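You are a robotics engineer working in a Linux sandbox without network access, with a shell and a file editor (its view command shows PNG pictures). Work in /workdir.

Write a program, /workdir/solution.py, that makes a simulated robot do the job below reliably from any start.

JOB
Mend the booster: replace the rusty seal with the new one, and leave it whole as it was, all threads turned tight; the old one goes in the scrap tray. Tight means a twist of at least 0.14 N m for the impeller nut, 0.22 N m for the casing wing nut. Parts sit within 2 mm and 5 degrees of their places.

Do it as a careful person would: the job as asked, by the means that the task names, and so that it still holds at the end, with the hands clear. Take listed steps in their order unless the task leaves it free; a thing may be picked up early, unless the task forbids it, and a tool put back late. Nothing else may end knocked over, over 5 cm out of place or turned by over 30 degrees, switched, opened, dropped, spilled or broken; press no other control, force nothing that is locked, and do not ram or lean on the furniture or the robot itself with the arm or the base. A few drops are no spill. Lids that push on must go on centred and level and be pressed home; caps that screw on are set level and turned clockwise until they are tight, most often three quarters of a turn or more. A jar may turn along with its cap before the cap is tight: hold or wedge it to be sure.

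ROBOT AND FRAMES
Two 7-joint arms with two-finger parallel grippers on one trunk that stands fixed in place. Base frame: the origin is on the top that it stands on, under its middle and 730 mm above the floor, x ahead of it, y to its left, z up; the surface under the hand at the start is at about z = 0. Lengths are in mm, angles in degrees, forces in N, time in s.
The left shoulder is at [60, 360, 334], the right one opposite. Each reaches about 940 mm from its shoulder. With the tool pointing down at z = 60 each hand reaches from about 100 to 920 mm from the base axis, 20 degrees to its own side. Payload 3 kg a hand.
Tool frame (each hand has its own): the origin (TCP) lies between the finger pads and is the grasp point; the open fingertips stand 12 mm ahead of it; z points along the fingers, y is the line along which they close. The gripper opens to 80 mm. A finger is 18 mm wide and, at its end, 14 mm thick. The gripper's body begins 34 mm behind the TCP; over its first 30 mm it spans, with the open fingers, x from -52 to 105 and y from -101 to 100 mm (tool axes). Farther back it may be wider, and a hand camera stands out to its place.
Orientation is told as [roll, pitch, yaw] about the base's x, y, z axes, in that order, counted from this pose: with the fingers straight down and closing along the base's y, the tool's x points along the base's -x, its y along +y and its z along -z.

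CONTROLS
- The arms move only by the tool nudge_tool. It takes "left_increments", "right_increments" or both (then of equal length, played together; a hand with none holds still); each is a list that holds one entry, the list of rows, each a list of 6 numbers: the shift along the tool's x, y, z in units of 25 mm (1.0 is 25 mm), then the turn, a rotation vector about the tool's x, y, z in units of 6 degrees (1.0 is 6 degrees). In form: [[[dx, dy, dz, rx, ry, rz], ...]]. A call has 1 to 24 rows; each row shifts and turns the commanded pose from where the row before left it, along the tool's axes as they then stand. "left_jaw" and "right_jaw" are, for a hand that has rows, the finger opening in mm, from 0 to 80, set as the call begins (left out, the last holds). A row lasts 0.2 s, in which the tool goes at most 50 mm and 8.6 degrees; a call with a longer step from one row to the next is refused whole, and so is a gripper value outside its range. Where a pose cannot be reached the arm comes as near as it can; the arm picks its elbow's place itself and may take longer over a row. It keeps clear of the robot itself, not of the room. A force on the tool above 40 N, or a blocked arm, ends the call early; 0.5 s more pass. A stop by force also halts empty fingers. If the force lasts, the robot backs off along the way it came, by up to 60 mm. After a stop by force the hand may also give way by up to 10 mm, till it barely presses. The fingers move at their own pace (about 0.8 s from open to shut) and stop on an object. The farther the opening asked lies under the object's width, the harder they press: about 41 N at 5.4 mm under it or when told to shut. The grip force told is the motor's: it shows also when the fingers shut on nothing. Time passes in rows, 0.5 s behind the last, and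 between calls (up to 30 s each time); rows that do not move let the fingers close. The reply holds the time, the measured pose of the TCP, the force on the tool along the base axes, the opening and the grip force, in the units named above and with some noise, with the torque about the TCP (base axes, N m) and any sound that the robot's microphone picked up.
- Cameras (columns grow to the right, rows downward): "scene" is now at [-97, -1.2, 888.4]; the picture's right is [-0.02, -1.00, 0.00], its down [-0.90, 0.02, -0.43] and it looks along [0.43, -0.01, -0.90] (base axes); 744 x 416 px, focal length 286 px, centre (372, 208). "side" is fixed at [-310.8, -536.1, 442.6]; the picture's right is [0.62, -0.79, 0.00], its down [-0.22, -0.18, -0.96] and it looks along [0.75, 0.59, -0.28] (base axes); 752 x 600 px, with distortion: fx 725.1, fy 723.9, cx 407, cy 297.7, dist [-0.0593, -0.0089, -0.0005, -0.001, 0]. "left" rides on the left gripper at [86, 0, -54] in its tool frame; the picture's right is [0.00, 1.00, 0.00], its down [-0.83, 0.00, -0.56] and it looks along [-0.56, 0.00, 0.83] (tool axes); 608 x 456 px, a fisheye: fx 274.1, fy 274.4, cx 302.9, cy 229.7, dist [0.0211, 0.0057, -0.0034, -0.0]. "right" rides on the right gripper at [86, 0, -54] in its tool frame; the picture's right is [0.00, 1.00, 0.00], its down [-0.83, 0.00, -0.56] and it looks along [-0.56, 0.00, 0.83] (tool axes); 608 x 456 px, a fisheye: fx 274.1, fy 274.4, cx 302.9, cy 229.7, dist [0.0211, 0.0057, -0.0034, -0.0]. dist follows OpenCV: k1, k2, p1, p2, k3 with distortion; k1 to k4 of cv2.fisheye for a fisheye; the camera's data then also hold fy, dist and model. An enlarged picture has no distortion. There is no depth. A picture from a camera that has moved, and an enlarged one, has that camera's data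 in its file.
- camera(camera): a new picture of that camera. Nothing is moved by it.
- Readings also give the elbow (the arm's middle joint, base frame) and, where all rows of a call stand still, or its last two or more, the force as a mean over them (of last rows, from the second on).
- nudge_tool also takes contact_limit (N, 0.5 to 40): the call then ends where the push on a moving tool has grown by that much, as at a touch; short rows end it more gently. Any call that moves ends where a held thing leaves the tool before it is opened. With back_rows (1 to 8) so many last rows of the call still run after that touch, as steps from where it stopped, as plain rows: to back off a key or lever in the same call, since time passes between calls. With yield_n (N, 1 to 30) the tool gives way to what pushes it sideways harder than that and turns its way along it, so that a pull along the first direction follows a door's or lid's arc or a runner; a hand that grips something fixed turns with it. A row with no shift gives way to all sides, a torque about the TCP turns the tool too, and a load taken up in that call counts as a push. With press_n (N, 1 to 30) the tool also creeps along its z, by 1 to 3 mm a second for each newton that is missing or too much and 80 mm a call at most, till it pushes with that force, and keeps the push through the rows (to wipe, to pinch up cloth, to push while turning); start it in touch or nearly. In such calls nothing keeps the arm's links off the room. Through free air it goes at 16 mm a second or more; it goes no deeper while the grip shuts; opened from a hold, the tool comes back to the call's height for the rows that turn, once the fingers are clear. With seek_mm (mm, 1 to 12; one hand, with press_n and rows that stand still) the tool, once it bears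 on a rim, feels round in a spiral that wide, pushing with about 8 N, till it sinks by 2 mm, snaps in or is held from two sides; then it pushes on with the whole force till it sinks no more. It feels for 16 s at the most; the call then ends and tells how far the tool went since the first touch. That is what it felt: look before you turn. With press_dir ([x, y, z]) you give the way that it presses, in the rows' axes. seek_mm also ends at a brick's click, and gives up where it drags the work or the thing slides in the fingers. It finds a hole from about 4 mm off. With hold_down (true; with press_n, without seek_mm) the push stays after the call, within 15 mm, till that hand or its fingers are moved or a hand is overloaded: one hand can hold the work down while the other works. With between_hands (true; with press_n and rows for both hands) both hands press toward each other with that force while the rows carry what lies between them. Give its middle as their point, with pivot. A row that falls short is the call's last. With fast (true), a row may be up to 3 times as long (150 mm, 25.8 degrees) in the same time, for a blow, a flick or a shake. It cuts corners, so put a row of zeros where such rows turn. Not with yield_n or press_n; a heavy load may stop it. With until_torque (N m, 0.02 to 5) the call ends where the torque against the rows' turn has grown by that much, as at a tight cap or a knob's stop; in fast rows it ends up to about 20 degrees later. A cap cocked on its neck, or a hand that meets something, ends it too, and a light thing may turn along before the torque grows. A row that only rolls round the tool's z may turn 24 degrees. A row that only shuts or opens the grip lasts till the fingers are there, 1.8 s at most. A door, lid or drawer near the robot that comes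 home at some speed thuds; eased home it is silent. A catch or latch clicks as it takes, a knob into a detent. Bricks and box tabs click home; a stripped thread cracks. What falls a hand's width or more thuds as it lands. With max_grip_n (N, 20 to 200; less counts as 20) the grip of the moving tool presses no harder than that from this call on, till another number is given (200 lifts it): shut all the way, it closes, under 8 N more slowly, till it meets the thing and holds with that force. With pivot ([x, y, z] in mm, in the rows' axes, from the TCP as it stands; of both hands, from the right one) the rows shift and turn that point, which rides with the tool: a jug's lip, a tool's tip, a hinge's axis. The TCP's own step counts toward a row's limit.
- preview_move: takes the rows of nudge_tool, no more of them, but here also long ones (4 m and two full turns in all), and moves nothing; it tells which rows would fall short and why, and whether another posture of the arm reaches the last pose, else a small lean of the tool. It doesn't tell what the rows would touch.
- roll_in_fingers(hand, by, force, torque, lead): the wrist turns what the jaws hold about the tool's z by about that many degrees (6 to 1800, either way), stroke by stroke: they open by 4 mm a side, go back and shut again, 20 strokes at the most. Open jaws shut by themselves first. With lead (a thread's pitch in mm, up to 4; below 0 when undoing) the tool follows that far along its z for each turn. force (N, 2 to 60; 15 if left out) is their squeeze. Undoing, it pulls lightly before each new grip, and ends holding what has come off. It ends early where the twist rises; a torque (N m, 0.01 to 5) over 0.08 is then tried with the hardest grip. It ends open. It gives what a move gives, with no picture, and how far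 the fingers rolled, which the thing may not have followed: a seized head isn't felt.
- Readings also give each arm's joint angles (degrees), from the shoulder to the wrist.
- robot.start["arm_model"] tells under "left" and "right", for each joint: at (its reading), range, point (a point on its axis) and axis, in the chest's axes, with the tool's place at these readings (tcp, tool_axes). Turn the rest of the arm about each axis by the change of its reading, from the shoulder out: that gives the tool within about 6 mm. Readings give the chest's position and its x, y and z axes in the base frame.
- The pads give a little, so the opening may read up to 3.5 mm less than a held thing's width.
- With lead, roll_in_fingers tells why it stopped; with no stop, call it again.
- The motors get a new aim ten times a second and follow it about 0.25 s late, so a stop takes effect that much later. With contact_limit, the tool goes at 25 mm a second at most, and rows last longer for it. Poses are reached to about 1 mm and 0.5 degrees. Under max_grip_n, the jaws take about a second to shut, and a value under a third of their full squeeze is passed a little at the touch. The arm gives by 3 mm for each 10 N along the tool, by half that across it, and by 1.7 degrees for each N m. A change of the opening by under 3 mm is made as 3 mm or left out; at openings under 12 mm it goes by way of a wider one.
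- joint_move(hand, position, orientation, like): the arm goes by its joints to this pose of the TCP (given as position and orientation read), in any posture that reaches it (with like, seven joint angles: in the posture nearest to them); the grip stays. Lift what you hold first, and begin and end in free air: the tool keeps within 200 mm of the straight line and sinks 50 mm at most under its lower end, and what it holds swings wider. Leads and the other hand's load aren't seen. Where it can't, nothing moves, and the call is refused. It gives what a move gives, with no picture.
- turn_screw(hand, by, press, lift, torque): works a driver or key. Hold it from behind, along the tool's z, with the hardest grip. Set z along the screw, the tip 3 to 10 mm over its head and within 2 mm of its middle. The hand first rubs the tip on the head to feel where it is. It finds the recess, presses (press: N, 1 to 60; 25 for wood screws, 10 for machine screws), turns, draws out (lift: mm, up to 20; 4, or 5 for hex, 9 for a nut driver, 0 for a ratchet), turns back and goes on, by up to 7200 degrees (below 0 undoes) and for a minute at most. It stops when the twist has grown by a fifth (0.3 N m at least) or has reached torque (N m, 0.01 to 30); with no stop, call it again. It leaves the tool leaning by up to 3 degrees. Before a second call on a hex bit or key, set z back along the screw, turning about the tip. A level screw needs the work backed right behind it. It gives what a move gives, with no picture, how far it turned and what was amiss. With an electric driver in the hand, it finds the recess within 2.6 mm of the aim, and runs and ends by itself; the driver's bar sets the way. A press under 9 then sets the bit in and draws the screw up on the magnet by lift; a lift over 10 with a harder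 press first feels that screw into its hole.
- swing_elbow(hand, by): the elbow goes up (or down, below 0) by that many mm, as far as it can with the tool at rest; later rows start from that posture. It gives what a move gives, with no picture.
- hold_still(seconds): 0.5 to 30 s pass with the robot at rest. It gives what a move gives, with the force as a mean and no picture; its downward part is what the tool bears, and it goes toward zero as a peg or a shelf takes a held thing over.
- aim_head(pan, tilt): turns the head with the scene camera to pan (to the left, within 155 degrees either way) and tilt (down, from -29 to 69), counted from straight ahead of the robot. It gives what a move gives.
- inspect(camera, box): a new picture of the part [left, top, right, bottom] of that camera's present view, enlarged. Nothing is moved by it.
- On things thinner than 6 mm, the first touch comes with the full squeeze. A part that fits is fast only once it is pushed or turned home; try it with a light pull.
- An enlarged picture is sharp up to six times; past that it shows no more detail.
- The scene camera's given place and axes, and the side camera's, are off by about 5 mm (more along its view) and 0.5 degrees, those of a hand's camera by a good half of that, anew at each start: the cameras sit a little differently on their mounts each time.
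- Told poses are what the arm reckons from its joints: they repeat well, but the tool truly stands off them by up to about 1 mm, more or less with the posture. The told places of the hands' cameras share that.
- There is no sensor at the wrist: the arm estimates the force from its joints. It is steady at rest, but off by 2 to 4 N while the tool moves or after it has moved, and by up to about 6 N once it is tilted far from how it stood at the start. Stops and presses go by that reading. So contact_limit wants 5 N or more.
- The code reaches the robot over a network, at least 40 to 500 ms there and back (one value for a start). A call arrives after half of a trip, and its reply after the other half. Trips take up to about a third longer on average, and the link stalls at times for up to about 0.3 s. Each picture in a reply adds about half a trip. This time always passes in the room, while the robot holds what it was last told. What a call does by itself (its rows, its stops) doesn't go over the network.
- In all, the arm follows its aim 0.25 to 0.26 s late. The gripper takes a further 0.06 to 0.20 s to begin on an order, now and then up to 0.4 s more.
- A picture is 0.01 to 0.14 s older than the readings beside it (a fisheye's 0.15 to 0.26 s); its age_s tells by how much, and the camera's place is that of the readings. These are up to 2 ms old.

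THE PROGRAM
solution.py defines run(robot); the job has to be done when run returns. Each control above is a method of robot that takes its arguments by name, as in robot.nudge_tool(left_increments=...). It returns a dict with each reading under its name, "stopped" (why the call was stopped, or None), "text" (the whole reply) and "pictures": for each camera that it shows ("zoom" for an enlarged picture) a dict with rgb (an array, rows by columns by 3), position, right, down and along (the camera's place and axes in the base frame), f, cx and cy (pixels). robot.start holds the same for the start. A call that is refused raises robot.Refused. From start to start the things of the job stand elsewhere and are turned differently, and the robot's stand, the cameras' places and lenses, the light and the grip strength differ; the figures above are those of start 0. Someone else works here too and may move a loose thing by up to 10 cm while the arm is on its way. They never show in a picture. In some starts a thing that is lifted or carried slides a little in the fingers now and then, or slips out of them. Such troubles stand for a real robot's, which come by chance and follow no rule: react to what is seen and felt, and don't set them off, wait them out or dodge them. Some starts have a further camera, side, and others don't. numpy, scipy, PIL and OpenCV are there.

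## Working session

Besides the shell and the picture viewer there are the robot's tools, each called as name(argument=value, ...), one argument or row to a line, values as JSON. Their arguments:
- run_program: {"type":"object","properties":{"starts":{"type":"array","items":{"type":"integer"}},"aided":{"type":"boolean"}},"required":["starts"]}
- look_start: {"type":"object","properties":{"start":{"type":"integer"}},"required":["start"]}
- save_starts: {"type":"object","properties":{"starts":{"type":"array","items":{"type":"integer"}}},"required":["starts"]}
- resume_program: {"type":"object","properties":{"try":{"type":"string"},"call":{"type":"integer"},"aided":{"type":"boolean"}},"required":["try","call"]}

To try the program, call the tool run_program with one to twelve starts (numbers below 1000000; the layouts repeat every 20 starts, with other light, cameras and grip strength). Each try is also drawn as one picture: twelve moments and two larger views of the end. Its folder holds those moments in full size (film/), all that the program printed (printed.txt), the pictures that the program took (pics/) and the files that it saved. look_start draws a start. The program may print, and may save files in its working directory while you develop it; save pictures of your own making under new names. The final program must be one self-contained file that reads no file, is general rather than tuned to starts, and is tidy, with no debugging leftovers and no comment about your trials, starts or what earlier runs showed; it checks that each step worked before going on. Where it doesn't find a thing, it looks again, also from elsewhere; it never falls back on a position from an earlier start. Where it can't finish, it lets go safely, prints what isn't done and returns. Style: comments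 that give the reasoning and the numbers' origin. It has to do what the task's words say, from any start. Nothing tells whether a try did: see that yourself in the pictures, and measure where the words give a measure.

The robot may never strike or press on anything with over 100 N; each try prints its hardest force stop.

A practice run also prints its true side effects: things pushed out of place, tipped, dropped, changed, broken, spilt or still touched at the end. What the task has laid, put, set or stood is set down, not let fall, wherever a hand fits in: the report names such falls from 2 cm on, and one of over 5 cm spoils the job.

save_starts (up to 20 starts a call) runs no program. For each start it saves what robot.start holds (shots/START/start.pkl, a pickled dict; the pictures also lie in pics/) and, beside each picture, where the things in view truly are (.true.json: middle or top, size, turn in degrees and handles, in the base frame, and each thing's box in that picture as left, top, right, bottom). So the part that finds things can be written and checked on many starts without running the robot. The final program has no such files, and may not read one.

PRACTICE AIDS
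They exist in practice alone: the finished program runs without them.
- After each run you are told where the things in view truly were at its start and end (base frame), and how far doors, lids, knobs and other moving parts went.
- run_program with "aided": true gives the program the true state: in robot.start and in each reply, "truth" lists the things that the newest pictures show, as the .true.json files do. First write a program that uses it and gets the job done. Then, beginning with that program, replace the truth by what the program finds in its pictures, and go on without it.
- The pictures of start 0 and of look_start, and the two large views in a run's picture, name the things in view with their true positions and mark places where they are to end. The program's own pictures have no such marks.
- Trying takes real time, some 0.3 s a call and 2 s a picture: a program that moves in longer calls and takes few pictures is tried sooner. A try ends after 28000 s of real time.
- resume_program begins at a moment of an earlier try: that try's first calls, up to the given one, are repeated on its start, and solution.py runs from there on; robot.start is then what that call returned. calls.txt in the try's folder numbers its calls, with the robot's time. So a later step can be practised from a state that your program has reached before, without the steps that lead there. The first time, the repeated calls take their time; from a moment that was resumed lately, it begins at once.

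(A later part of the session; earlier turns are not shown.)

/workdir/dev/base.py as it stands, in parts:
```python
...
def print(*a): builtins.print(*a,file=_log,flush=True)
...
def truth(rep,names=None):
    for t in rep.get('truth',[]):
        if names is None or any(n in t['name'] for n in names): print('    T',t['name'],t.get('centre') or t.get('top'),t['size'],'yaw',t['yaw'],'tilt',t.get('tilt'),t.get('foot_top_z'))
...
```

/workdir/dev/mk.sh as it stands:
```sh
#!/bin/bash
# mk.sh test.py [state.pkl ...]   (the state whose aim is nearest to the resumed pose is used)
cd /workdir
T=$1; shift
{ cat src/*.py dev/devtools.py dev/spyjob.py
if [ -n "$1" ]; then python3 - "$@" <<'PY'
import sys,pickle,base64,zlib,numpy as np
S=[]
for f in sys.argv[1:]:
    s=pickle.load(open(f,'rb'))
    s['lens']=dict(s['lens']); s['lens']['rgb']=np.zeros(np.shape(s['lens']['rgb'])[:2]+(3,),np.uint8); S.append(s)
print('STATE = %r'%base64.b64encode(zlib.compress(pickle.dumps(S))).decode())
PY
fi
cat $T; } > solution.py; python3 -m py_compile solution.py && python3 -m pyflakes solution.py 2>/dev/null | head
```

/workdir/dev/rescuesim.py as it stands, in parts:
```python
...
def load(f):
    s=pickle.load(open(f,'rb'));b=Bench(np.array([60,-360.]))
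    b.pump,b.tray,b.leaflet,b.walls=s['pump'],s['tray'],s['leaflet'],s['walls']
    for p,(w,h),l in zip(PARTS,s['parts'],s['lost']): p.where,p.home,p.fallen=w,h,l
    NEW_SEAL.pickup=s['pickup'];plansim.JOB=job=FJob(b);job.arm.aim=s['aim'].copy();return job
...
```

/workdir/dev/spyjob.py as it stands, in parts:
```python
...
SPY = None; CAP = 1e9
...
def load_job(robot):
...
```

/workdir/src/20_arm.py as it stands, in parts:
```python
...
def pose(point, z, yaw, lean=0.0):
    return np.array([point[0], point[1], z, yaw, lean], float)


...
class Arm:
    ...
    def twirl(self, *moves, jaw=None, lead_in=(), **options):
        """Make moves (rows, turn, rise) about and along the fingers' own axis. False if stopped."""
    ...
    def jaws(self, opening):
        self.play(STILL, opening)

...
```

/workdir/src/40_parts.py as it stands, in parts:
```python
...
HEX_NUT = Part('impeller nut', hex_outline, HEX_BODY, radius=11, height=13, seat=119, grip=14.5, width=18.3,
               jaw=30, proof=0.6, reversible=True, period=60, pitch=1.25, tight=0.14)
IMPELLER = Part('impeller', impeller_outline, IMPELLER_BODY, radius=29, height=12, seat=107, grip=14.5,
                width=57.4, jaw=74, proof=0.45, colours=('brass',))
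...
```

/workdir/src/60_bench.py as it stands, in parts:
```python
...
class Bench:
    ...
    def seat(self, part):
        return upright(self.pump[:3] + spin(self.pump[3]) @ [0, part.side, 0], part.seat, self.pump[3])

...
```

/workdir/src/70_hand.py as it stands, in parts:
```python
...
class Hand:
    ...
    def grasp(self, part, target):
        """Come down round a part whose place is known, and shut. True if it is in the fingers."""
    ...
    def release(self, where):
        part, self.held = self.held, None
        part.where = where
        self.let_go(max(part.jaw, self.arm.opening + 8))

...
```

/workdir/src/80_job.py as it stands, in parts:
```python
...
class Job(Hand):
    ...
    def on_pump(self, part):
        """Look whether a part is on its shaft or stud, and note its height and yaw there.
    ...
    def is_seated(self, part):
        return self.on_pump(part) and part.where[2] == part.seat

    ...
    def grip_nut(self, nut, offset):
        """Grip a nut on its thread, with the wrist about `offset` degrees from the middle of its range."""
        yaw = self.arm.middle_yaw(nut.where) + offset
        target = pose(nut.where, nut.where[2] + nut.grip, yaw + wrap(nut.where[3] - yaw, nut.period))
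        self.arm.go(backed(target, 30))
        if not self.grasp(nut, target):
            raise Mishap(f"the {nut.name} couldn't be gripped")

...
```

```bash
cd /workdir && ls runs/060_start489 | head -50; ls runs | tail -30; python3 - <<'PY'
import json,glob
for d in sorted(glob.glob('runs/0[56][890]_start*')):
    try: P=json.load(open(d+'/pics.json'))
    except Exception as e: print(d,e); continue
    rows=[]
    for p in P:
        t={}
        for x in p.get('truth') or []:
            t.setdefault(x['name'],[]).append(x)
        if p.get('kind')=='pump' and p.get('part') in('impeller nut','impeller'):
            rows.append((p['part'][-3:],[ (x['yaw'],x['foot_top_z']) for n in ('impeller nut','closed pump impeller') for x in t.get(n,[]) if x['centre'][2]>90]))
    print(d[5:], rows)
PY
```

```text
calls.txt
film
film.png
log.txt
pics
pics.json
printed.txt
solution.py
state_check_scrap_rusty_seal.pkl
state_install_casing.pkl
state_install_impeller.pkl
state_install_impeller_nut.pkl
state_install_left_wing_nut.pkl
state_install_new_seal.pkl
state_install_right_wing_nut.pkl
state_install_spacer.pkl
state_remove_casing.pkl
state_remove_impeller.pkl
state_remove_impeller_nut.pkl
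state_remove_left_wing_nut.pkl
state_remove_right_wing_nut.pkl
state_remove_spacer.pkl
state_scrap_rusty_seal.pkl
state_share_bench_new_seal.pkl
state_tighten_left_wing_nut.pkl
state_tighten_right_wing_nut.pkl
058_start459
059_start460
059_start461
059_start462
059_start463
059_start464
059_start465
059_start466
059_start467
059_start471
059_start472
059_start475
059_start478
060_start480
060_start481
060_start482
060_start483
060_start484
060_start485
060_start486
060_start487
060_start489
060_start490
060_start492
060_start493
061_start487
062_start489
063_start487
064_start489
065_start489
050_start412 [('nut', [(-90.0, [119.0, 132.0]), (-90.0, [107.0, 119.0])]), ('ler', [(-90.0, [107.0, 119.0])]), ('ler', [(-87.0, [107.0, 119.0])]), ('ler', [(-87.0, [107.0, 119.0])]), ('ler', [(-83.0, [107.0, 119.0])]), ('nut', [(97.0, [119.0, 132.0]), (-87.0, [107.0, 119.0])])]
050_start413 [('nut', [(-90.0, [119.0, 132.0]), (-90.0, [107.0, 119.0])]), ('ler', [(-90.0, [107.0, 119.0])]), ('ler', [(-90.0, [107.0, 119.0])]), ('nut', [(87.0, [119.0, 132.0]), (-95.0, [107.0, 119.0])])]
050_start414 [('nut', [(-90.0, [119.0, 132.0]), (-90.0, [107.0, 119.0])]), ('ler', [(-90.0, [107.0, 119.0])]), ('ler', [(-90.0, [107.0, 119.0])]), ('nut', [(-147.0, [119.0, 132.0]), (-93.0, [107.0, 119.0])])]
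050_start415 [('nut', [(-90.0, [119.0, 132.0]), (-90.0, [107.0, 119.0])]), ('ler', [(-90.0, [107.0, 119.0])]), ('ler', []), ('ler', [(-37.0, [107.0, 119.0])]), ('nut', [(90.0, [119.0, 132.0]), (-40.0, [107.0, 119.0])])]
050_start416 [('nut', [(-90.0, [119.0, 132.0]), (-90.0, [107.0, 119.0])]), ('ler', [(-90.0, [107.0, 119.0])]), ('ler', [(-90.0, [107.0, 119.0])]), ('nut', [(94.0, [119.0, 132.0]), (-95.0, [107.0, 119.0])])]
050_start417 [('nut', [(-90.0, [119.0, 132.0]), (-90.0, [107.0, 119.0])]), ('ler', [(-90.0, [107.0, 119.0])]), ('ler', [(-90.0, [107.0, 119.0])]), ('nut', [(82.0, [119.0, 132.0]), (-95.0, [107.0, 119.0])])]
050_start418 [('nut', [(-90.0, [119.0, 132.0]), (-90.0, [107.0, 119.0])]), ('ler', [(-90.0, [107.0, 119.0])]), ('ler', [(-90.0, [107.0, 119.0])]), ('nut', [(92.0, [119.0, 132.0]), (-93.0, [107.0, 119.0])])]
050_start419 [('nut', [(-90.0, [119.0, 132.0]), (-90.0, [107.0, 119.0])]), ('ler', [(-90.0, [107.0, 119.0])]), ('ler', [(-90.0, [107.0, 119.0])]), ('nut', [(85.0, [119.0, 132.0]), (-94.0, [107.0, 119.0])])]
050_start421 [('nut', [(-90.0, [119.0, 132.0]), (-90.0, [107.0, 119.0])]), ('ler', [(-90.0, [107.0, 119.0])]), ('ler', [(-90.0, [107.0, 119.0])]), ('nut', [(83.0, [119.0, 132.0]), (-94.0, [107.0, 119.0])])]
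050_start423 [('nut', [(-90.0, [119.0, 132.0]), (-90.0, [107.0, 119.0])]), ('ler', [(-90.0, [107.0, 119.0])]), ('ler', [(-90.0, [107.0, 119.0])]), ('nut', [(88.0, [119.0, 132.0]), (-95.0, [107.0, 119.0])])]
050_start424 [('nut', [(-90.0, [119.0, 132.0]), (-90.0, [107.0, 119.0])]), ('ler', [(-90.0, [107.0, 119.0])])]
050_start427 [('nut', [(-90.0, [119.0, 132.0]), (-90.0, [107.0, 119.0])]), ('ler', [(-90.0, [107.0, 119.0])]), ('ler', [(-90.0, [107.0, 119.0])]), ('nut', [(100.0, [119.0, 132.0]), (-94.0, [107.0, 119.0])])]
058_start448 [('nut', [(-90.0, [119.0, 132.0]), (-90.0, [107.0, 119.0])]), ('ler', [(-90.0, [107.0, 119.0])]), ('ler', [(-86.0, [107.0, 119.0])]), ('nut', [(88.0, [119.0, 132.0]), (-91.0, [107.0, 119.0])])]
058_start449 [('nut', [(-90.0, [119.0, 132.0]), (-90.0, [107.0, 119.0])]), ('ler', [(-90.0, [107.0, 119.0])]), ('ler', [(-86.0, [107.0, 119.0])]), ('nut', [(95.0, [119.0, 132.0]), (-90.0, [107.0, 119.0])])]
058_start450 [('nut', [(-90.0, [119.0, 132.0]), (-90.0, [107.0, 119.0])]), ('ler', [(-90.0, [107.0, 119.0])]), ('ler', [(-86.0, [107.0, 119.0])]), ('nut', [(77.0, [119.0, 132.0]), (-90.0, [107.0, 119.0])])]
058_start451 [('nut', [(-90.0, [119.0, 132.0]), (-90.0, [107.0, 119.0])]), ('ler', [(-90.0, [107.0, 119.0])]), ('ler', [(-86.0, [107.0, 119.0])]), ('nut', [(86.0, [119.0, 132.0]), (-90.0, [107.0, 119.0])])]
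058_start452 [('nut', [(-90.0, [119.0, 132.0]), (-90.0, [107.0, 119.0])]), ('ler', [(-90.0, [107.0, 119.0])])]
058_start453 [('nut', [(-90.0, [119.0, 132.0]), (-90.0, [107.0, 119.0])]), ('ler', [(-90.0, [107.0, 119.0])]), ('ler', [(-86.0, [107.0, 119.0])]), ('nut', [(86.0, [119.0, 132.0]), (-91.0, [107.0, 119.0])])]
058_start454 [('nut', [(-90.0, [119.0, 132.0]), (-90.0, [107.0, 119.0])]), ('ler', [(-90.0, [107.0, 119.0])]), ('ler', [(-91.0, [107.0, 119.0])]), ('nut', [(93.0, [119.0, 132.0]), (-94.0, [107.0, 119.0])])]
058_start455 [('nut', [(-90.0, [119.0, 132.0]), (-90.0, [107.0, 119.0])]), ('ler', [(-90.0, [107.0, 119.0])]), ('ler', [(-86.0, [107.0, 119.0])]), ('nut', [(91.0, [119.0, 132.0]), (-89.0, [107.0, 119.0])])]
058_start456 [('nut', [(-90.0, [119.0, 132.0]), (-90.0, [107.0, 119.0])]), ('ler', [(-90.0, [107.0, 119.0])]), ('ler', [(-86.0, [107.0, 119.0])]), ('nut', [(93.0, [119.0, 132.0]), (-90.0, [107.0, 119.0])])]
058_start457 [('nut', [(-90.0, [119.0, 132.0]), (-90.0, [107.0, 119.0])]), ('ler', [(-90.0, [107.0, 119.0])]), ('ler', [(-86.0, [107.0, 119.0])]), ('nut', [(87.0, [119.0, 132.0]), (-89.0, [107.0, 119.0])])]
058_start458 [('nut', [(-90.0, [119.0, 132.0]), (-90.0, [107.0, 119.0])]), ('ler', [(-90.0, [107.0, 119.0])]), ('ler', [(-86.0, [107.0, 119.0])]), ('nut', [(88.0, [119.0, 132.0]), (-91.0, [107.0, 119.0])])]
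058_start459 [('nut', [(-90.0, [119.0, 132.0]), (-90.0, [107.0, 119.0])]), ('ler', [(-90.0, [107.0, 119.0])]), ('ler', [(-86.0, [107.0, 119.0])]), ('nut', [(91.0, [119.0, 132.0]), (-89.0, [107.0, 119.0])])]
059_start460 [('nut', [(-90.0, [119.0, 132.0]), (-90.0, [107.0, 119.0])]), ('ler', [(-90.0, [107.0, 119.0])]), ('ler', [(-86.0, [107.0, 119.0])]), ('nut', [(83.0, [119.0, 132.0]), (-89.0, [107.0, 119.0])])]
059_start461 [('nut', [(-90.0, [119.0, 132.0]), (-90.0, [107.0, 119.0])]), ('ler', [(-90.0, [107.0, 119.0])]), ('ler', []), ('ler', []), ('ler', [(-26.0, [107.0, 119.0])]), ('nut', [(87.0, [119.0, 132.0]), (-29.0, [107.0, 119.0])])]
059_start462 [('nut', [(-90.0, [119.0, 132.0]), (-90.0, [107.0, 119.0])]), ('ler', [(-90.0, [107.0, 119.0])]), ('ler', [(-86.0, [107.0, 119.0])]), ('nut', [(88.0, [119.0, 132.0]), (-90.0, [107.0, 119.0])])]
059_start463 [('nut', [(-90.0, [119.0, 132.0]), (-90.0, [107.0, 119.0])]), ('ler', [(-90.0, [107.0, 119.0])]), ('ler', [(-86.0, [107.0, 119.0])]), ('nut', [(93.0, [119.0, 132.0]), (-89.0, [107.0, 119.0])])]
059_start464 [('nut', [(-90.0, [119.0, 132.0]), (-90.0, [107.0, 119.0])]), ('ler', [(-90.0, [107.0, 119.0])]), ('ler', [(-86.0, [107.0, 119.0])]), ('nut', [(90.0, [119.0, 132.0]), (-90.0, [107.0, 119.0])])]
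059_start465 [('nut', [(-90.0, [119.0, 132.0]), (-90.0, [107.0, 119.0])]), ('ler', [(-90.0, [107.0, 119.0])]), ('ler', [(-86.0, [107.0, 119.0])]), ('nut', [(100.0, [119.0, 132.0]), (-89.0, [107.0, 119.0])])]
059_start466 [('nut', [(-90.0, [119.0, 132.0]), (-90.0, [107.0, 119.0])]), ('ler', [(-90.0, [107.0, 119.0])]), ('ler', [(-86.0, [107.0, 119.0])]), ('nut', [(82.0, [119.0, 132.0]), (-89.0, [107.0, 119.0])])]
059_start467 [('nut', [(-90.0, [119.0, 132.0]), (-90.0, [107.0, 119.0])]), ('ler', [(-90.0, [107.0, 119.0])]), ('ler', [(-86.0, [107.0, 119.0])]), ('nut', [(104.0, [119.0, 132.0]), (-88.0, [107.0, 119.0])])]
059_start471 [('nut', [(-90.0, [119.0, 132.0]), (-90.0, [107.0, 119.0])]), ('ler', [(-90.0, [107.0, 119.0])]), ('ler', [(-86.0, [107.0, 119.0])]), ('nut', [(89.0, [119.0, 132.0]), (-89.0, [107.0, 119.0])])]
059_start472 [('nut', [(-90.0, [119.0, 132.0]), (-90.0, [107.0, 119.0])]), ('ler', [(-90.0, [107.0, 119.0])]), ('ler', [(-80.0, [107.0, 119.0])]), ('nut', [(98.0, [119.0, 132.0]), (-83.0, [107.0, 119.0])])]
059_start475 [('nut', [(-90.0, [119.0, 132.0]), (-90.0, [107.0, 119.0])]), ('ler', [(-90.0, [107.0, 119.0])]), ('ler', [(-81.0, [107.0, 119.0])]), ('nut', [(90.0, [119.0, 132.0]), (-84.0, [107.0, 119.0])])]
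059_start478 [('nut', [(-90.0, [119.0, 132.0]), (-90.0, [107.0, 119.0])]), ('ler', [(-90.0, [107.0, 119.0])]), ('ler', [(-86.0, [107.0, 119.0])]), ('nut', [(93.0, [119.0, 132.0]), (-89.0, [107.0, 119.0])])]
060_start480 [('nut', [(-90.0, [119.0, 132.0]), (-90.0, [107.0, 119.0])]), ('nut', [(44.0, [126.0, 139.0]), (-90.0, [107.0, 119.0])]), ('nut', [(44.0, [126.0, 139.0]), (-90.0, [107.0, 119.0])]), ('ler', [(-90.0, [107.0, 119.0])]), ('ler', [(-92.0, [107.0, 119.0])]), ('ler', [(-92.0, [107.0, 119.0])]), ('ler', [(-88.0, [107.0, 119.0])]), ('nut', [(-149.0, [119.0, 132.0]), (-92.0, [107.0, 119.0])])]
060_start481 [('nut', [(-90.0, [119.0, 132.0]), (-90.0, [107.0, 119.0])]), ('ler', [(-90.0, [107.0, 119.0])]), ('ler', [(-86.0, [107.0, 119.0])]), ('nut', [(88.0, [119.0, 132.0]), (-88.0, [107.0, 119.0])])]
060_start482 [('nut', [(-90.0, [119.0, 132.0]), (-90.0, [107.0, 119.0])]), ('ler', [(-90.0, [107.0, 119.0])]), ('ler', [(-86.0, [107.0, 119.0])]), ('nut', [(91.0, [119.0, 132.0]), (-89.0, [107.0, 119.0])])]
060_start483 [('nut', [(-90.0, [119.0, 132.0]), (-90.0, [107.0, 119.0])]), ('ler', [(-90.0, [107.0, 119.0])]), ('ler', [(-151.0, [107.0, 119.0])]), ('nut', [(92.0, [119.0, 132.0]), (-154.0, [107.0, 119.0])])]
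060_start484 [('nut', [(-90.0, [119.0, 132.0]), (-90.0, [107.0, 119.0])]), ('ler', [(-90.0, [107.0, 119.0])]), ('ler', [(-86.0, [107.0, 119.0])]), ('nut', [(-86.0, [107.0, 119.0])]), ('nut', [(-89.0, [119.0, 132.0]), (-89.0, [107.0, 119.0])])]
060_start485 [('nut', [(-90.0, [119.0, 132.0]), (-90.0, [107.0, 119.0])]), ('ler', [(-90.0, [107.0, 119.0])]), ('ler', [(-79.0, [107.0, 119.0])]), ('nut', [(96.0, [119.0, 132.0]), (-84.0, [107.0, 119.0])])]
060_start486 [('nut', [(-90.0, [119.0, 132.0]), (-90.0, [107.0, 119.0])]), ('ler', [(-90.0, [107.0, 119.0])]), ('ler', [(-136.0, [107.0, 119.0])]), ('nut', [(77.0, [119.0, 132.0]), (-140.0, [107.0, 119.0])])]
060_start487 [('nut', [(-90.0, [119.0, 132.0]), (-90.0, [107.0, 119.0])]), ('ler', [(-90.0, [107.0, 119.0])]), ('ler', [(-86.0, [107.0, 119.0])]), ('nut', [(105.0, [119.0, 132.0]), (-89.0, [107.0, 119.0])])]
060_start489 [('nut', [(-90.0, [119.0, 132.0]), (-90.0, [107.0, 119.0])]), ('ler', [(-90.0, [107.0, 119.0])]), ('ler', [(-86.0, [107.0, 119.0])]), ('nut', [(96.0, [119.0, 132.0]), (-89.0, [107.0, 119.0])])]
060_start490 [('nut', [(-90.0, [119.0, 132.0]), (-90.0, [107.0, 119.0])]), ('nut', [(44.0, [126.0, 139.0]), (-90.0, [107.0, 119.0])]), ('nut', [(44.0, [126.0, 139.0]), (-90.0, [107.0, 119.0])]), ('ler', [(-90.0, [107.0, 119.0])]), ('ler', [(-86.0, [107.0, 119.0])]), ('nut', [(-148.0, [119.0, 132.0]), (-89.0, [107.0, 119.0])])]
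060_start492 [('nut', [(-90.0, [119.0, 132.0]), (-90.0, [107.0, 119.0])]), ('ler', [(-90.0, [107.0, 119.0])]), ('ler', [(-86.0, [107.0, 119.0])]), ('nut', [(99.0, [119.0, 132.0]), (-89.0, [107.0, 119.0])])]
060_start493 [('nut', [(-90.0, [119.0, 132.0]), (-90.0, [107.0, 119.0])]), ('ler', [(-90.0, [107.0, 119.0])]), ('ler', [(-86.0, [107.0, 119.0])]), ('nut', [(93.0, [119.0, 132.0]), (-89.0, [107.0, 119.0])])]
```

```bash
cd /workdir && cat > dev/heights.py <<'PY'
import json,glob,sys,numpy as np
R={}
for d in sorted(glob.glob(sys.argv[1])):
    try: P=json.load(open(d+'/pics.json'))
    except Exception as e: continue
    z={}
    for p in P:
        if p.get('kind')=='pump' and p['share']>0.45: z.setdefault(p['part'],[]).append(p['where'][2])
    z['seal']=z.pop('rusty seal',[np.nan])[:1]+z.pop('new seal',[np.nan])[-1:]
    for k,v in z.items():
        if len(v)>1: R.setdefault(k,[]).append((v[0],v[-1]))
for k,v in R.items():
    v=np.array(v); d=v[:,1]-v[:,0]
    print('%-15s before %.2f after %.2f diff median %.2f  iqr %s'%(k,np.nanmedian(v[:,0]),np.nanmedian(v[:,1]),np.nanmedian(d),np.round(np.nanpercentile(d,[10,25,75,90]),2)))
PY
python3 dev/heights.py 'runs/0[56][890]_start*'; python3 - <<'PY'
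import json
P=json.load(open('/workdir/runs/060_start489/pics.json'))
for p in P:
    if p.get('kind')=='pump' and p.get('part')=='impeller nut':
        print(p['n'],p['box'],p['pic']['position'],p['pic']['f'],p['read']['right_position'],p['read']['right_orientation'])
        for t in p['truth']: print('   ',t)
PY
```

```text
left wing nut   before 126.93 after 126.91 diff median 0.00  iqr [-0.32 -0.19  0.17  0.32]
right wing nut  before 126.77 after 126.64 diff median -0.18  iqr [-0.54 -0.32 -0.03  0.15]
casing          before 81.60 after 81.63 diff median 0.06  iqr [-0.19 -0.1   0.19  0.32]
impeller nut    before 119.42 after 119.42 diff median -0.03  iqr [-0.2  -0.1   0.08  0.15]
impeller        before 107.22 after 107.22 diff median 0.00  iqr [-0.27 -0.13  0.18  0.34]
spacer          before 99.37 after 99.39 diff median 0.09  iqr [-0.27 -0.1   0.18  0.23]
seal            before 82.32 after 82.55 diff median 0.10  iqr [-0.2  -0.05  0.3   0.49]Traceback (most recent call last):
  File "<stdin>", line 5, in <module>
KeyError: 'right_position'
```

```bash
cd /workdir && python3 - <<'PY'
import json
P=json.load(open('/workdir/runs/060_start489/pics.json'))
for p in P:
    if p.get('kind')=='pump' and p.get('part')=='impeller nut':
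        print(p['n'],p['box'],p['pic']['position'],p['pic']['f'])
        for t in p['truth']: print('   ',t)
PY
grep -n "STEP install impeller nut" -A75 runs/060_start489/log.txt | cut -c1-150 | tail -45
```

```text
195 [226.55370055529158, 201.68602534314562, 374.51191940357046, 349.6442441914245] [254.2, -46.0, 219.9] 1032.6
    {'name': 'new seal', 'centre': [253.0, 170.0, 8.0], 'size': [28.0, 28.0, 16.0], 'yaw': -162.0, 'tilt': 0, 'foot_top_z': [0.0, 16.0]}
    {'name': 'closed pump impeller', 'centre': [255.0, 40.0, 113.0], 'size': [58.0, 58.0, 12.0], 'yaw': -90.0, 'tilt': 0, 'foot_top_z': [107.0, 119.0]}
    {'name': 'blue booster casing', 'centre': [383.0, -339.0, 34.0], 'size': [135.0, 103.0, 68.0], 'yaw': -40.0, 'tilt': 0, 'foot_top_z': [0.0, 68.0]}
    {'name': 'impeller nut', 'centre': [255.0, 40.0, 125.0], 'size': [19.0, 22.0, 13.0], 'yaw': -90.0, 'tilt': 0, 'foot_top_z': [119.0, 132.0]}
    {'name': 'casing wing nut', 'centre': [151.0, -45.0, 10.0], 'size': [37.0, 16.0, 20.0], 'yaw': 171.0, 'tilt': 0, 'foot_top_z': [0.0, 20.0]}
    {'name': 'casing wing nut', 'centre': [390.0, -30.0, 10.0], 'size': [37.0, 16.0, 20.0], 'yaw': -171.0, 'tilt': 0, 'foot_top_z': [0.0, 20.0]}
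    {'name': 'scrap tray', 'top': [253.0, -102.0, 4.0], 'size': [100.0, 80.0], 'yaw': 93.0}
    {'name': 'scrap tray', 'centre': [253.0, -102.0, 13.0], 'size': [110.0, 90.0, 26.0], 'yaw': 93.0, 'tilt': 0, 'foot_top_z': [0.0, 26.0]}
    {'name': 'booster pump leaflet', 'centre': [546.0, -22.0, 133.0], 'size': [420.0, 193.0, 265.0], 'yaw': -89.0, 'tilt': 0, 'foot_top_z': [0.0, 265.0]}
510 [228.3226288927529, 203.67554973212577, 377.74725137748607, 353.10017221685894] [255.0, -45.4, 218.9] 1018.2
    {'name': 'new seal', 'centre': [255.0, 40.0, 90.0], 'size': [28.0, 28.0, 16.0], 'yaw': 163.0, 'tilt': 0, 'foot_top_z': [82.0, 98.0]}
    {'name': 'closed pump impeller', 'centre': [255.0, 40.0, 113.0], 'size': [58.0, 58.0, 12.0], 'yaw': -89.0, 'tilt': 0, 'foot_top_z': [107.0, 119.0]}
    {'name': 'blue booster casing', 'centre': [383.0, -339.0, 34.0], 'size': [135.0, 103.0, 68.0], 'yaw': -40.0, 'tilt': 0, 'foot_top_z': [0.0, 68.0]}
    {'name': 'impeller nut', 'centre': [255.0, 40.0, 125.0], 'size': [19.0, 22.0, 13.0], 'yaw': 96.0, 'tilt': 0, 'foot_top_z': [119.0, 132.0]}
    {'name': 'casing wing nut', 'centre': [151.0, -45.0, 10.0], 'size': [37.0, 16.0, 20.0], 'yaw': 171.0, 'tilt': 0, 'foot_top_z': [0.0, 20.0]}
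    {'name': 'casing wing nut', 'centre': [390.0, -30.0, 10.0], 'size': [37.0, 16.0, 20.0], 'yaw': -171.0, 'tilt': 0, 'foot_top_z': [0.0, 20.0]}
    {'name': 'scrap tray', 'top': [253.0, -102.0, 4.0], 'size': [100.0, 80.0], 'yaw': 93.0}
    {'name': 'scrap tray', 'centre': [253.0, -102.0, 13.0], 'size': [110.0, 90.0, 26.0], 'yaw': 93.0, 'tilt': 0, 'foot_top_z': [0.0, 26.0]}
    {'name': 'booster pump leaflet', 'centre': [546.0, -22.0, 133.0], 'size': [420.0, 193.0, 265.0], 'yaw': -89.0, 'tilt': 0, 'foot_top_z': [0.0, 265.0]}
506-  #459 t855 nudge r 11 jaw=0.0 [254.9, 40.0, 140.5] [0.0, -0.1, 19.1] F [1.6, -0.5, 0.6] Mz -0.18 op 18.4 g 27.4 q [66, 3, -2, 148, 0, 29, 45] el 
507-  #460 t856 nudge r 3  [254.9, 40.0, 140.5] [0.0, -0.1, 19.2] F [2.6, 2.3, -7.2] Mz -0.21 op 18.4 g 27.3 q [66, 3, -2, 148, 0, 29, 45] el [103, -2
508-  #461 t860 nudge r 14 jaw=30.0 [254.9, 40.0, 140.0] [-0.3, -0.1, -161.1] F [0.0, 0.7, 1.3] Mz -0.06 op 30.4 g 0.1 q [54, 3, 10, 148, 0, 28, -135]
509-  #462 t863 nudge r 13 until_torque=0.7 jaw=0.0 [255.0, 40.2, 139.7] [0.0, 0.0, 18.7] F [-1.5, -2.1, 1.4] Mz -0.13 op 18.4 g 26.9 q [58, 4, 6, 148
510-  #463 t867 nudge r 14 jaw=30.0 [254.8, 40.6, 139.5] [-0.1, -0.2, -161.2] F [0.8, -1.3, 0.5] Mz -0.17 op 29.5 g 0.1 q [47, 4, 17, 148, -2, 29, -13
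511-  #464 t871 nudge r 13 until_torque=0.7 jaw=0.0 [254.9, 39.9, 138.8] [0.1, -0.2, 18.8] F [-0.4, -0.2, 1.0] Mz -0.19 op 18.4 g 27.0 q [52, 4, 11, 1
512-  #465 t875 nudge r 14 jaw=30.0 [254.9, 40.0, 138.4] [-0.1, 0.1, -161.1] F [0.4, -1.5, 1.6] Mz -0.01 op 29.5 g 0.0 q [41, 4, 23, 148, -3, 28, -133
513-  #466 t879 nudge r 13 until_torque=0.7 jaw=0.0 [255.0, 39.9, 137.6] [0.0, 0.1, 18.9] F [-1.0, -2.1, 0.5] Mz -0.08 op 18.4 g 27.1 q [48, 4, 15, 14
514-  #467 t882 nudge r 14 jaw=30.0 [255.0, 40.3, 137.9] [-0.1, -0.2, -161.1] F [-1.8, -1.8, 0.9] Mz -0.09 op 29.5 g 0.0 q [36, 4, 27, 148, -4, 28, -1
515-  #468 t886 nudge r 13 until_torque=0.7 jaw=0.0 [254.8, 39.8, 137.3] [0.0, -0.1, 18.7] F [0.1, -0.5, 0.8] Mz -0.05 op 18.4 g 27.0 q [45, 4, 18, 14
516-  #469 t890 nudge r 14 jaw=30.0 [255.0, 40.2, 137.4] [0.0, -0.2, -161.0] F [-0.4, 0.4, -0.4] Mz -0.08 op 29.5 g 0.0 q [33, 4, 30, 148, -4, 28, -13
517-  #470 t894 nudge r 13 until_torque=0.7 jaw=0.0 [254.9, 39.9, 136.9] [0.1, -0.1, 19.0] F [-1.0, 0.4, -0.7] Mz -0.04 op 18.4 g 26.4 q [43, 4, 21, 1
518-  #471 t898 nudge r 14 jaw=30.0 [254.6, 39.9, 137.3] [-0.1, 0.2, -161.2] F [-0.5, -1.5, 1.4] Mz -0.03 op 29.5 g 0.1 q [40, 4, 24, 148, -4, 28, -13
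519-  #472 t902 nudge r 13 until_torque=0.7 jaw=0.0 [255.0, 40.1, 136.7] [-0.1, 0.0, 18.6] F [-0.7, -1.7, 3.0] Mz -0.08 op 18.4 g 26.9 q [48, 4, 16, 1
520-  #473 t906 nudge r 14 jaw=30.0 [254.6, 40.2, 135.9] [0.1, 0.0, -161.1] F [-1.3, -1.8, 1.3] Mz -0.1 op 30.4 g 0.1 q [35, 5, 28, 148, -5, 28, -131]
521-  #474 t910 nudge r 13 until_torque=0.7 jaw=0.0 [255.2, 40.1, 135.3] [0.1, 0.0, 18.8] F [-0.6, -0.2, 1.9] Mz -0.09 op 18.4 g 27.1 q [45, 4, 19, 14
522-  #475 t914 nudge r 14 jaw=30.0 [255.1, 39.9, 135.5] [0.0, 0.2, -161.2] F [0.5, -1.4, 1.3] Mz -0.15 op 29.5 g 0.0 q [32, 5, 32, 148, -6, 28, -131]
523-  #476 t918 nudge r 13 until_torque=0.7 jaw=0.0 [254.8, 39.9, 134.8] [0.0, 0.0, 18.9] F [-1.8, 0.1, 0.1] Mz -0.24 op 18.4 g 27.1 q [42, 4, 21, 148
524-  #477 t921 nudge r 14 jaw=30.0 [254.4, 40.1, 135.0] [-0.1, -0.1, -161.0] F [-0.2, -1.5, -0.7] Mz -0.03 op 29.5 g 0.1 q [37, 5, 26, 148, -4, 28, -
525-  #478 t925 nudge r 13 until_torque=0.7 jaw=0.0 [255.3, 40.1, 134.3] [0.0, -0.1, 18.6] F [3.3, -0.3, 1.5] Mz -0.03 op 18.4 g 26.7 q [47, 4, 17, 14
526-  #479 t929 nudge r 14 jaw=30.0 [254.5, 40.4, 134.3] [-0.2, -0.1, -160.9] F [-0.5, -1.2, 1.7] Mz -0.11 op 29.5 g 0.1 q [33, 5, 30, 148, -5, 28, -1
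527-  #480 t932 nudge r 11 until_torque=0.7 jaw=0.0 [254.9, 40.2, 133.8] [-0.1, -0.1, 69.1] F [-1.7, -1.8, 1.2] Mz -0.14 op 18.4 g 26.4 q [41, 5, 22, 
528-  #481 t933 nudge r 2 until_torque=0.7 jaw=0.0 [254.9, 40.2, 133.8] [-0.1, -0.1, 60.9] F [-1.1, -1.5, 1.6] Mz -0.09 op 18.4 g 27.0 q [42, 5, 22, 1
529-  #482 t934 nudge r 2 until_torque=0.7 jaw=0.0 [254.9, 40.2, 133.8] [-0.1, -0.1, 53.1] F [-0.6, 0.4, -0.4] Mz -0.09 op 18.4 g 27.2 q [42, 5, 21, 1
530-  #483 t936 nudge r 2 until_torque=0.7 jaw=0.0 [254.9, 40.1, 133.7] [-0.1, -0.1, 44.9] F [0.3, -0.9, 1.4] Mz -0.04 op 18.4 g 27.2 q [43, 5, 21, 14
531-  #484 t937 nudge r 2 until_torque=0.7 jaw=0.0 [254.9, 40.1, 133.7] [-0.1, -0.1, 37.1] F [-1.4, -0.9, 0.6] Mz -0.03 op 18.4 g 27.1 q [43, 5, 20, 1
532-  #485 t938 nudge r 2 until_torque=0.7 jaw=0.0 [255.0, 40.1, 133.7] [-0.1, -0.1, 28.8] F [-0.2, -1.4, 2.0] Mz -0.13 op 18.4 g 27.2 q [44, 5, 20, 1
533-  #486 t939 nudge r 2 until_torque=0.7 jaw=0.0 [255.0, 40.1, 133.6] [-0.1, -0.1, 21.1] F [-0.6, -1.7, 1.0] Mz -0.13 op 18.4 g 27.0 q [44, 5, 20, 1
534-  #487 t941 nudge r 2 until_torque=0.7 jaw=0.0 [255.0, 40.1, 133.6] [-0.1, -0.1, 19.1] F [-0.1, -0.8, 2.1] Mz -0.1 op 18.4 g 27.2 q [44, 5, 19, 14
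535-  #488 t944 nudge r 14 jaw=30.0 [255.2, 40.4, 133.7] [0.1, -0.1, -161.1] F [-0.3, -1.1, 1.3] Mz -0.13 op 29.5 g 0.0 q [38, 5, 26, 148, -4, 28, -13
536-  #489 t947 nudge r 6 until_torque=0.7 jaw=0.0 [255.3, 40.1, 133.7] [0.1, -0.1, -169.0] F [-0.3, -0.2, 0.6] Mz -0.04 op 18.4 g 27.2 q [38, 5, 25, 
537-  #490 t948 nudge r 2 until_torque=0.7 jaw=0.0 [255.3, 40.0, 133.7] [0.1, -0.1, -177.0] F [-0.7, -1.6, 0.3] Mz 0.08 op 18.4 g 26.7 q [39, 5, 25, 1
538-  #491 t949 nudge r 2 until_torque=0.7 jaw=0.0 [255.3, 40.0, 133.7] [0.1, -0.1, 175.0] F [-0.6, -1.4, 1.3] Mz 0.04 op 18.4 g 26.9 q [39, 5, 24, 14
539-  #492 t951 nudge r 2 until_torque=0.7 jaw=0.0 [255.3, 39.9, 133.6] [0.1, -0.1, 166.7] F [-0.5, -1.4, 1.5] Mz -0.16 op 18.4 g 27.1 q [40, 5, 24, 1
540-  #493 t952 nudge r 2 until_torque=0.7 jaw=0.0 [255.3, 39.8, 133.6] [0.1, -0.1, 158.9] F [-0.9, -1.5, 1.8] Mz -0.16 op 18.4 g 27.6 q [40, 5, 23, 1
541-  #494 t953 nudge r 2 until_torque=0.7 jaw=0.0 [255.3, 39.8, 133.6] [0.1, -0.1, 151.1] F [-2.3, -1.0, 0.5] Mz -0.2 op 18.4 g 26.4 q [40, 5, 23, 14
542-  #495 t954 nudge r 2 until_torque=0.7 jaw=0.0 [255.2, 39.7, 133.5] [0.1, -0.1, 143.1] F [-0.4, -0.9, 1.0] Mz -0.13 op 18.4 g 26.9 q [41, 5, 22, 1
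543-  #496 t956 nudge r 2 until_torque=0.7 jaw=0.0 [255.2, 39.7, 133.5] [0.1, -0.1, 134.9] F [-0.2, 0.3, 1.1] Mz -0.05 op 18.4 g 26.8 q [41, 5, 22, 14
544-  #497 t957 nudge r 2 until_torque=0.7 jaw=0.0 [255.1, 39.6, 133.5] [0.1, -0.1, 126.8] F [-0.6, -1.0, 1.4] Mz -0.09 op 18.4 g 26.9 q [42, 5, 22, 1
545-  #498 t959 nudge r 2 until_torque=0.7 jaw=0.0 [255.1, 39.6, 133.5] [0.1, -0.1, 119.0] F [-0.1, -0.8, 2.5] Mz -0.13 op 18.4 g 27.4 q [42, 5, 21, 1
546-  #499 t960 nudge r 2 until_torque=0.7 jaw=0.0 [255.1, 39.5, 133.3] [0.1, -0.1, 110.7] F [-1.9, 0.0, 1.8] Mz -0.23 op 18.4 g 27.3 q [43, 5, 21, 14
547-  #500 t961 nudge r 2 until_torque=0.7 jaw=0.0 [255.0, 39.5, 133.3] [0.1, -0.1, 102.9] F [-0.4, -2.6, 3.1] Mz -0.23 op 18.4 g 26.2 q [43, 5, 20, 1
548-  #501 t962 nudge r 2 until_torque=0.7 jaw=0.0 [255.0, 39.5, 133.3] [0.1, -0.1, 95.2] F [1.0, -1.5, 1.0] Mz -0.22 op 18.4 g 26.8 q [44, 5, 20, 148
549-  #502 t964 nudge r 2 until_torque=0.7 jaw=0.0 [254.9, 39.5, 133.3] [0.1, -0.1, 86.9] F [0.0, -0.8, 1.6] Mz -0.05 op 18.4 g 26.9 q [44, 5, 20, 148
550-  #503 t966 nudge r 2 until_torque=0.7 jaw=0.0 [254.8, 39.5, 133.2] [0.1, -0.1, 79.0] F [-0.4, -0.1, 0.4] Mz -0.1 op 18.4 g 26.8 q [44, 5, 19, 148
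```

```bash
cd /workdir && python3 - <<'PY'
import json
for r in ('063_start487','064_start489','065_start489'):
    P=json.load(open('/workdir/runs/%s/pics.json'%r))
    print(r)
    for p in P:
        print('  ',[(t['name'][-8:],t['yaw']) for t in p['truth'] if 'centre' in t and 80<t['centre'][2]<130], round(p['where'][2],2))
PY
cat > dev/t48.py <<'PY'
def run(robot):
    job = load_job(robot); nut = HEX_NUT; arm = job.arm
    def true_yaw():
        return [[t['yaw'] for t in SPY.truth.get(n, [])] for n in ('impeller nut', 'closed pump impeller')]
    def steps(jaw, sign, n=8):
        row = []
        for i in range(n):
            arm.twirl((1, sign * 1.5, 0), (3, 0, 0), jaw=jaw); row.append((arm.twist, arm.opening))
        return np.array(row)
    for sign in SIGNS:
        job.is_seated(nut); t = true_yaw()
        job.grip_nut(nut, 0); a = steps(0, sign); arm.jaws(30); b = steps(30, sign); job.release(job.bench.seat(nut))
        print(sign, t, 'held %.2f open %.2f diff %.2f' % (a[:, 0].mean(), b[:, 0].mean(), a[:, 0].mean() - b[:, 0].mean()), a[:, 0], 'op', a[-1, 1])
SIGNS = [1] * 7
PY
bash dev/mk.sh dev/t48.py runs/060_start489/state_remove_impeller_nut.pkl runs/060_start489/state_install_casing.pkl
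```

```text
063_start487
   [('new seal', -100.0), ('impeller', -89.0), ('ller nut', 105.0)] 119.39
   [('new seal', -101.0), ('impeller', -96.0), ('ller nut', 96.0)] 119.27
   [('new seal', -102.0), ('impeller', -102.0), ('ller nut', 90.0)] 119.39
   [('new seal', -103.0), ('impeller', -107.0), ('ller nut', 84.0)] 119.36
   [('new seal', -104.0), ('impeller', -111.0), ('ller nut', 80.0)] 119.49
   [('new seal', -104.0), ('impeller', -114.0), ('ller nut', 76.0)] 119.37
   [('new seal', -105.0), ('impeller', -116.0), ('ller nut', 73.0)] 119.47
064_start489
   [('impeller', -89.0), ('ller nut', 96.0)] 119.47
   [('impeller', -95.0), ('ller nut', 88.0)] 119.52
   [('impeller', -100.0), ('ller nut', 83.0)] 119.53
   [('impeller', -104.0), ('ller nut', 78.0)] 119.56
   [('impeller', -107.0), ('ller nut', 74.0)] 119.4
   [('impeller', -110.0), ('ller nut', 71.0)] 119.67
   [('impeller', -112.0), ('ller nut', 69.0)] 119.47
065_start489
   [('impeller', -90.0), ('ller nut', -90.0)] 119.26
   [('impeller', -90.0), ('ller nut', -100.0)] 119.41
   [('impeller', -91.0), ('ller nut', -103.0)] 119.4
   [('impeller', -91.0), ('ller nut', -104.0)] 119.43
   [('impeller', -91.0), ('ller nut', -105.0)] 119.59
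   [('impeller', -91.0), ('ller nut', -107.0)] 119.59
   [('impeller', -91.0), ('ller nut', -108.0)] 119.27
```

resume_program(
  try="060_start489",
  call=184,
  aided=true,
)

```text
start 489: the program ran to its end; ended at 680 s after 189 calls; force stops 0; side effects: none; picture: runs/066_start489/film.png
truly, at the start (base frame, mm): new seal middle [253.0, 170.0, 8.0], turned -162.0 degrees; closed pump impeller middle [255.0, 40.0, 113.0], turned -90.0 degrees; blue booster casing middle [243.0, 40.0, 116.0], turned -90.0 degrees; impeller nut middle [255.0, 40.0, 125.0], turned -90.0 degrees; casing wing nut middle [255.0, 98.0, 137.0], turned -90.0 degrees; casing wing nut middle [255.0, -18.0, 137.0], turned -90.0 degrees; scrap tray top [253.0, -102.0, 4.0], turned 93.0 degrees; booster pump leaflet middle [546.0, -22.0, 133.0], turned -89.0 degrees; scrap tray middle [253.0, -102.0, 13.0], turned 93.0 degrees
truly, at the end (base frame, mm): new seal middle [253.0, 170.0, 8.0], turned -162.0 degrees; closed pump impeller middle [255.0, 40.0, 113.0], turned -89.0 degrees; blue booster casing middle [383.0, -339.0, 34.0], turned -40.0 degrees; impeller nut middle [255.0, 40.0, 126.0], turned -7.0 degrees; casing wing nut middle [151.0, -45.0, 10.0], turned 171.0 degrees; casing wing nut middle [390.0, -30.0, 10.0], turned -171.0 degrees; scrap tray top [253.0, -102.0, 4.0], turned 93.0 degrees; scrap tray middle [253.0, -102.0, 13.0], turned 93.0 degrees; booster pump leaflet middle [546.0, -22.0, 133.0], turned -89.0 degrees
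1 [[-90.0], [-90.0]] held -0.01 open -0.13 diff 0.11 [ 0.   -0.08 -0.07 -0.03  0.08  0.08 -0.08 -0.01] op 18.4
1 [[-78.0], [-90.0]] held 0.02 open -0.03 diff 0.05 [ 0.11  0.    0.06  0.02  0.   -0.03 -0.02  0.  ] op 18.4
1 [[-66.0], [-89.0]] held -0.01 open 0.07 diff -0.08 [-0.09  0.01  0.   -0.03 -0.05 -0.01 -0.01  0.07] op 18.4
1 [[-54.0], [-89.0]] held -0.05 open -0.02 diff -0.03 [-0.07 -0.11 -0.05 -0.07 -0.04 -0.07  0.    0.01] op 18.4
1 [[-43.0], [-89.0]] held 0.01 open 0.08 diff -0.08 [-0.1  -0.06  0.    0.06  0.05  0.    0.03  0.07] op 18.4
1 [[-31.0], [-89.0]] held 0.07 open -0.01 diff 0.08 [0.05 0.02 0.17 0.05 0.   0.02 0.1  0.15] op 18.4
1 [[-19.0], [-89.0]] held -0.03 open -0.09 diff 0.06 [ 0.01 -0.08 -0.03 -0.02 -0.03 -0.04 -0.05  0.02] op 18.4
```

resume_program(
  try="060_start489",
  call=510,
  aided=true,
)

```text
start 489: the program ran to its end; ended at 1260 s after 187 calls; force stops 0; side effects: none; picture: runs/067_start489/film.png
truly, at the start (base frame, mm): new seal middle [253.0, 170.0, 8.0], turned -162.0 degrees; closed pump impeller middle [255.0, 40.0, 113.0], turned -90.0 degrees; blue booster casing middle [243.0, 40.0, 116.0], turned -90.0 degrees; impeller nut middle [255.0, 40.0, 125.0], turned -90.0 degrees; casing wing nut middle [255.0, 98.0, 137.0], turned -90.0 degrees; casing wing nut middle [255.0, -18.0, 137.0], turned -90.0 degrees; scrap tray top [253.0, -102.0, 4.0], turned 93.0 degrees; booster pump leaflet middle [546.0, -22.0, 133.0], turned -89.0 degrees; scrap tray middle [253.0, -102.0, 13.0], turned 93.0 degrees
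truly, at the end (base frame, mm): closed pump impeller middle [255.0, 40.0, 113.0], turned -75.0 degrees; blue booster casing middle [383.0, -339.0, 34.0], turned -40.0 degrees; impeller nut middle [255.0, 40.0, 126.0], turned 178.0 degrees; casing wing nut middle [151.0, -45.0, 10.0], turned 171.0 degrees; casing wing nut middle [390.0, -30.0, 10.0], turned -171.0 degrees; rusty seal middle [253.0, -101.0, 12.0], turned -86.0 degrees; scrap tray top [253.0, -102.0, 4.0], turned 93.0 degrees; scrap tray middle [253.0, -102.0, 13.0], turned 93.0 degrees; booster pump leaflet middle [546.0, -22.0, 133.0], turned -89.0 degrees
1 [[96.0], [-89.0]] held -0.23 open -0.02 diff -0.22 [-0.2  -0.18 -0.3  -0.23 -0.26 -0.21 -0.32 -0.16] op 18.6
1 [[106.0], [-81.0]] held -0.17 open -0.02 diff -0.15 [-0.17 -0.21 -0.32 -0.22 -0.12 -0.09 -0.11 -0.08] op 18.4
1 [[118.0], [-76.0]] held 0.02 open -0.03 diff 0.05 [-0.04  0.02  0.01  0.05 -0.04  0.04  0.09  0.02] op 18.4
1 [[130.0], [-75.0]] held 0.03 open -0.08 diff 0.12 [ 0.    0.    0.08  0.1   0.05  0.1   0.   -0.06] op 18.4
1 [[142.0], [-75.0]] held -0.06 open -0.10 diff 0.03 [-0.04  0.   -0.12 -0.04 -0.07 -0.08 -0.07 -0.08] op 18.4
1 [[154.0], [-75.0]] held 0.00 open 0.04 diff -0.04 [ 0.04  0.07  0.03 -0.01 -0.01 -0.11 -0.01  0.02] op 18.4
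1 [[166.0], [-75.0]] held -0.12 open -0.03 diff -0.09 [-0.16 -0.11 -0.18 -0.14 -0.14 -0.1  -0.06 -0.08] op 18.4
```

```bash
cd /workdir && grep -n "^STEP" runs/060_start489/log.txt; sed -n '/^class Part/,/^PARTS/p' src/40_parts.py; cat > dev/t49.py <<'PY'
def run(robot):
    job = load_job(robot); part = IMPELLER; arm = job.arm
    def true_yaw():
        return [(n[-8:], [(t['yaw'], t['foot_top_z'][0]) for t in SPY.seen.get(n, []) if t['centre'][2] > 80]) for n in ('impeller nut', 'closed pump impeller', 'white seal spacer', 'new seal', 'rusty seal')]
    def steps(jaw, sign, n=6):
        row = []
        for i in range(n):
            arm.twirl((1, sign * 2, 0), (2, 0, 0), jaw=jaw); row.append((arm.twist, arm.opening))
        return np.array(row)
    for sign in (-1, 1):
        job.on_pump(HEX_NUT); t = true_yaw()
        part.where = job.bench.seat(part); arm.jaws(part.jaw)
        ok = job.grasp(part, pose(part.where, part.where[2] + part.grip, arm.aim[3]))
        a = steps(0, sign); job.release(job.bench.seat(part))
        print(ok, sign, t, a.T)
    job.on_pump(HEX_NUT); print(true_yaw())
    arm.jaws(part.jaw); job.grasp(part, pose(part.where, part.where[2] + part.grip, arm.aim[3]))
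    z0 = arm.position[2]; row = []
    for i in range(8):
        arm.twirl((1, 0, 0.7), (2, 0, 0)); row.append((arm.position[2] - z0, arm.force[2]))
    print(np.round(np.array(row).T, 1))
    arm.twirl((4, 0, -5.6), (2, 0, 0)); job.release(job.bench.seat(part))
PY
bash dev/mk.sh dev/t49.py runs/060_start489/state_remove_impeller_nut.pkl
```

```text
26:STEP share_bench new seal 25
41:STEP remove left wing nut 37
104:STEP remove right wing nut 97
165:STEP remove casing 155
197:STEP remove impeller nut 184
259:STEP remove impeller 243
290:STEP remove spacer 271
319:STEP scrap rusty seal 297
362:STEP install new seal 337
401:STEP install spacer 370
438:STEP install impeller 401
475:STEP install impeller nut 432
559:STEP install casing 510
602:STEP install right wing nut 547
709:STEP install left wing nut 648
808:STEP tighten right wing nut 741
834:STEP tighten left wing nut 764
859:STEP check_scrap rusty seal 786
class Part:
    name: str
    outline: Callable
    body: list
    radius: float  # of its footprint
    height: float
    seat: float  # height of its foot on the pump
    grip: float  # of the TCP over its foot; on the bench the fingertips need 12.4 of that
    width: float  # what the opening reads with it in the fingers
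    jaw: float  # the opening with which the fingers pass it
    proof: float  # share of its body's edges that shows it lying somewhere; lookalikes stay under that
    colours: tuple = ('grey', 'steel')  # the second one shows on the pump's black plate
    reversible: bool = False  # either end may be up
    steepest: float = 180.0  # tilt from which it can still be picked up
    period: float = 0.0  # the hand's yaw for a grip recurs at this angle; 0 if it is round
    side: float = 0.0  # of its seat, along the pump's y
    pitch: float = 0.0
    tight: float = 0.0  # the twist asked for
    guided: float = 2.0  # from this far over its seat, it can be let go and pushed home
    where: np.ndarray = None  # None while it is in the hand or not yet found
    fallen: bool = False  # it has slipped and hasn't been seen standing since
    home: np.ndarray = None  # the hand's pose for setting it aside
    pickup: np.ndarray = None  # and the one for taking it from where it lay at first


def wing_nut(name, side):
    """It is held by the hub, with its wings between the fingers; open, they pass round the wings."""
    return Part(name, wing_outline, WING_BODY, radius=19, height=19.5, seat=127, grip=14.5, width=14.7,
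                jaw=39, proof=0.45, period=180, side=side, pitch=1.0, tight=0.22)


LEFT_NUT, RIGHT_NUT = wing_nut('left wing nut', STUD), wing_nut('right wing nut', -STUD)
CASING = Part('casing', casing_outline, CASING_BODY, radius=69, height=68, seat=82, grip=62, width=37.6,
              jaw=54, proof=0.4, colours=('blue',), steepest=50, period=180)
HEX_NUT = Part('impeller nut', hex_outline, HEX_BODY, radius=11, height=13, seat=119, grip=14.5, width=18.3,
               jaw=30, proof=0.6, reversible=True, period=60, pitch=1.25, tight=0.14)
IMPELLER = Part('impeller', impeller_outline, IMPELLER_BODY, radius=29, height=12, seat=107, grip=14.5,
                width=57.4, jaw=74, proof=0.45, colours=('brass',))
SPACER = Part('spacer', spacer_outline, SPACER_BODY, radius=11, height=9, seat=98, grip=14, width=21, jaw=34,
              proof=0.65, reversible=True)
# On the shaft a seal can't be gripped lower than 20: the camera's bracket would meet a stud.
OLD_SEAL = Part('rusty seal', seal_outline, SEAL_BODY, radius=14, height=16, seat=82, grip=20, width=26.8,
                jaw=35, proof=0.45, colours=('rust',), reversible=True)
NEW_SEAL = Part('new seal', seal_outline, SEAL_BODY, radius=14, height=16, seat=82, grip=15, width=26.8,
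                jaw=42, proof=0.45, guided=28)

STACK = [LEFT_NUT, RIGHT_NUT, CASING, HEX_NUT, IMPELLER, SPACER]  # in the order in which they come off
PARTS = STACK + [OLD_SEAL, NEW_SEAL]
```

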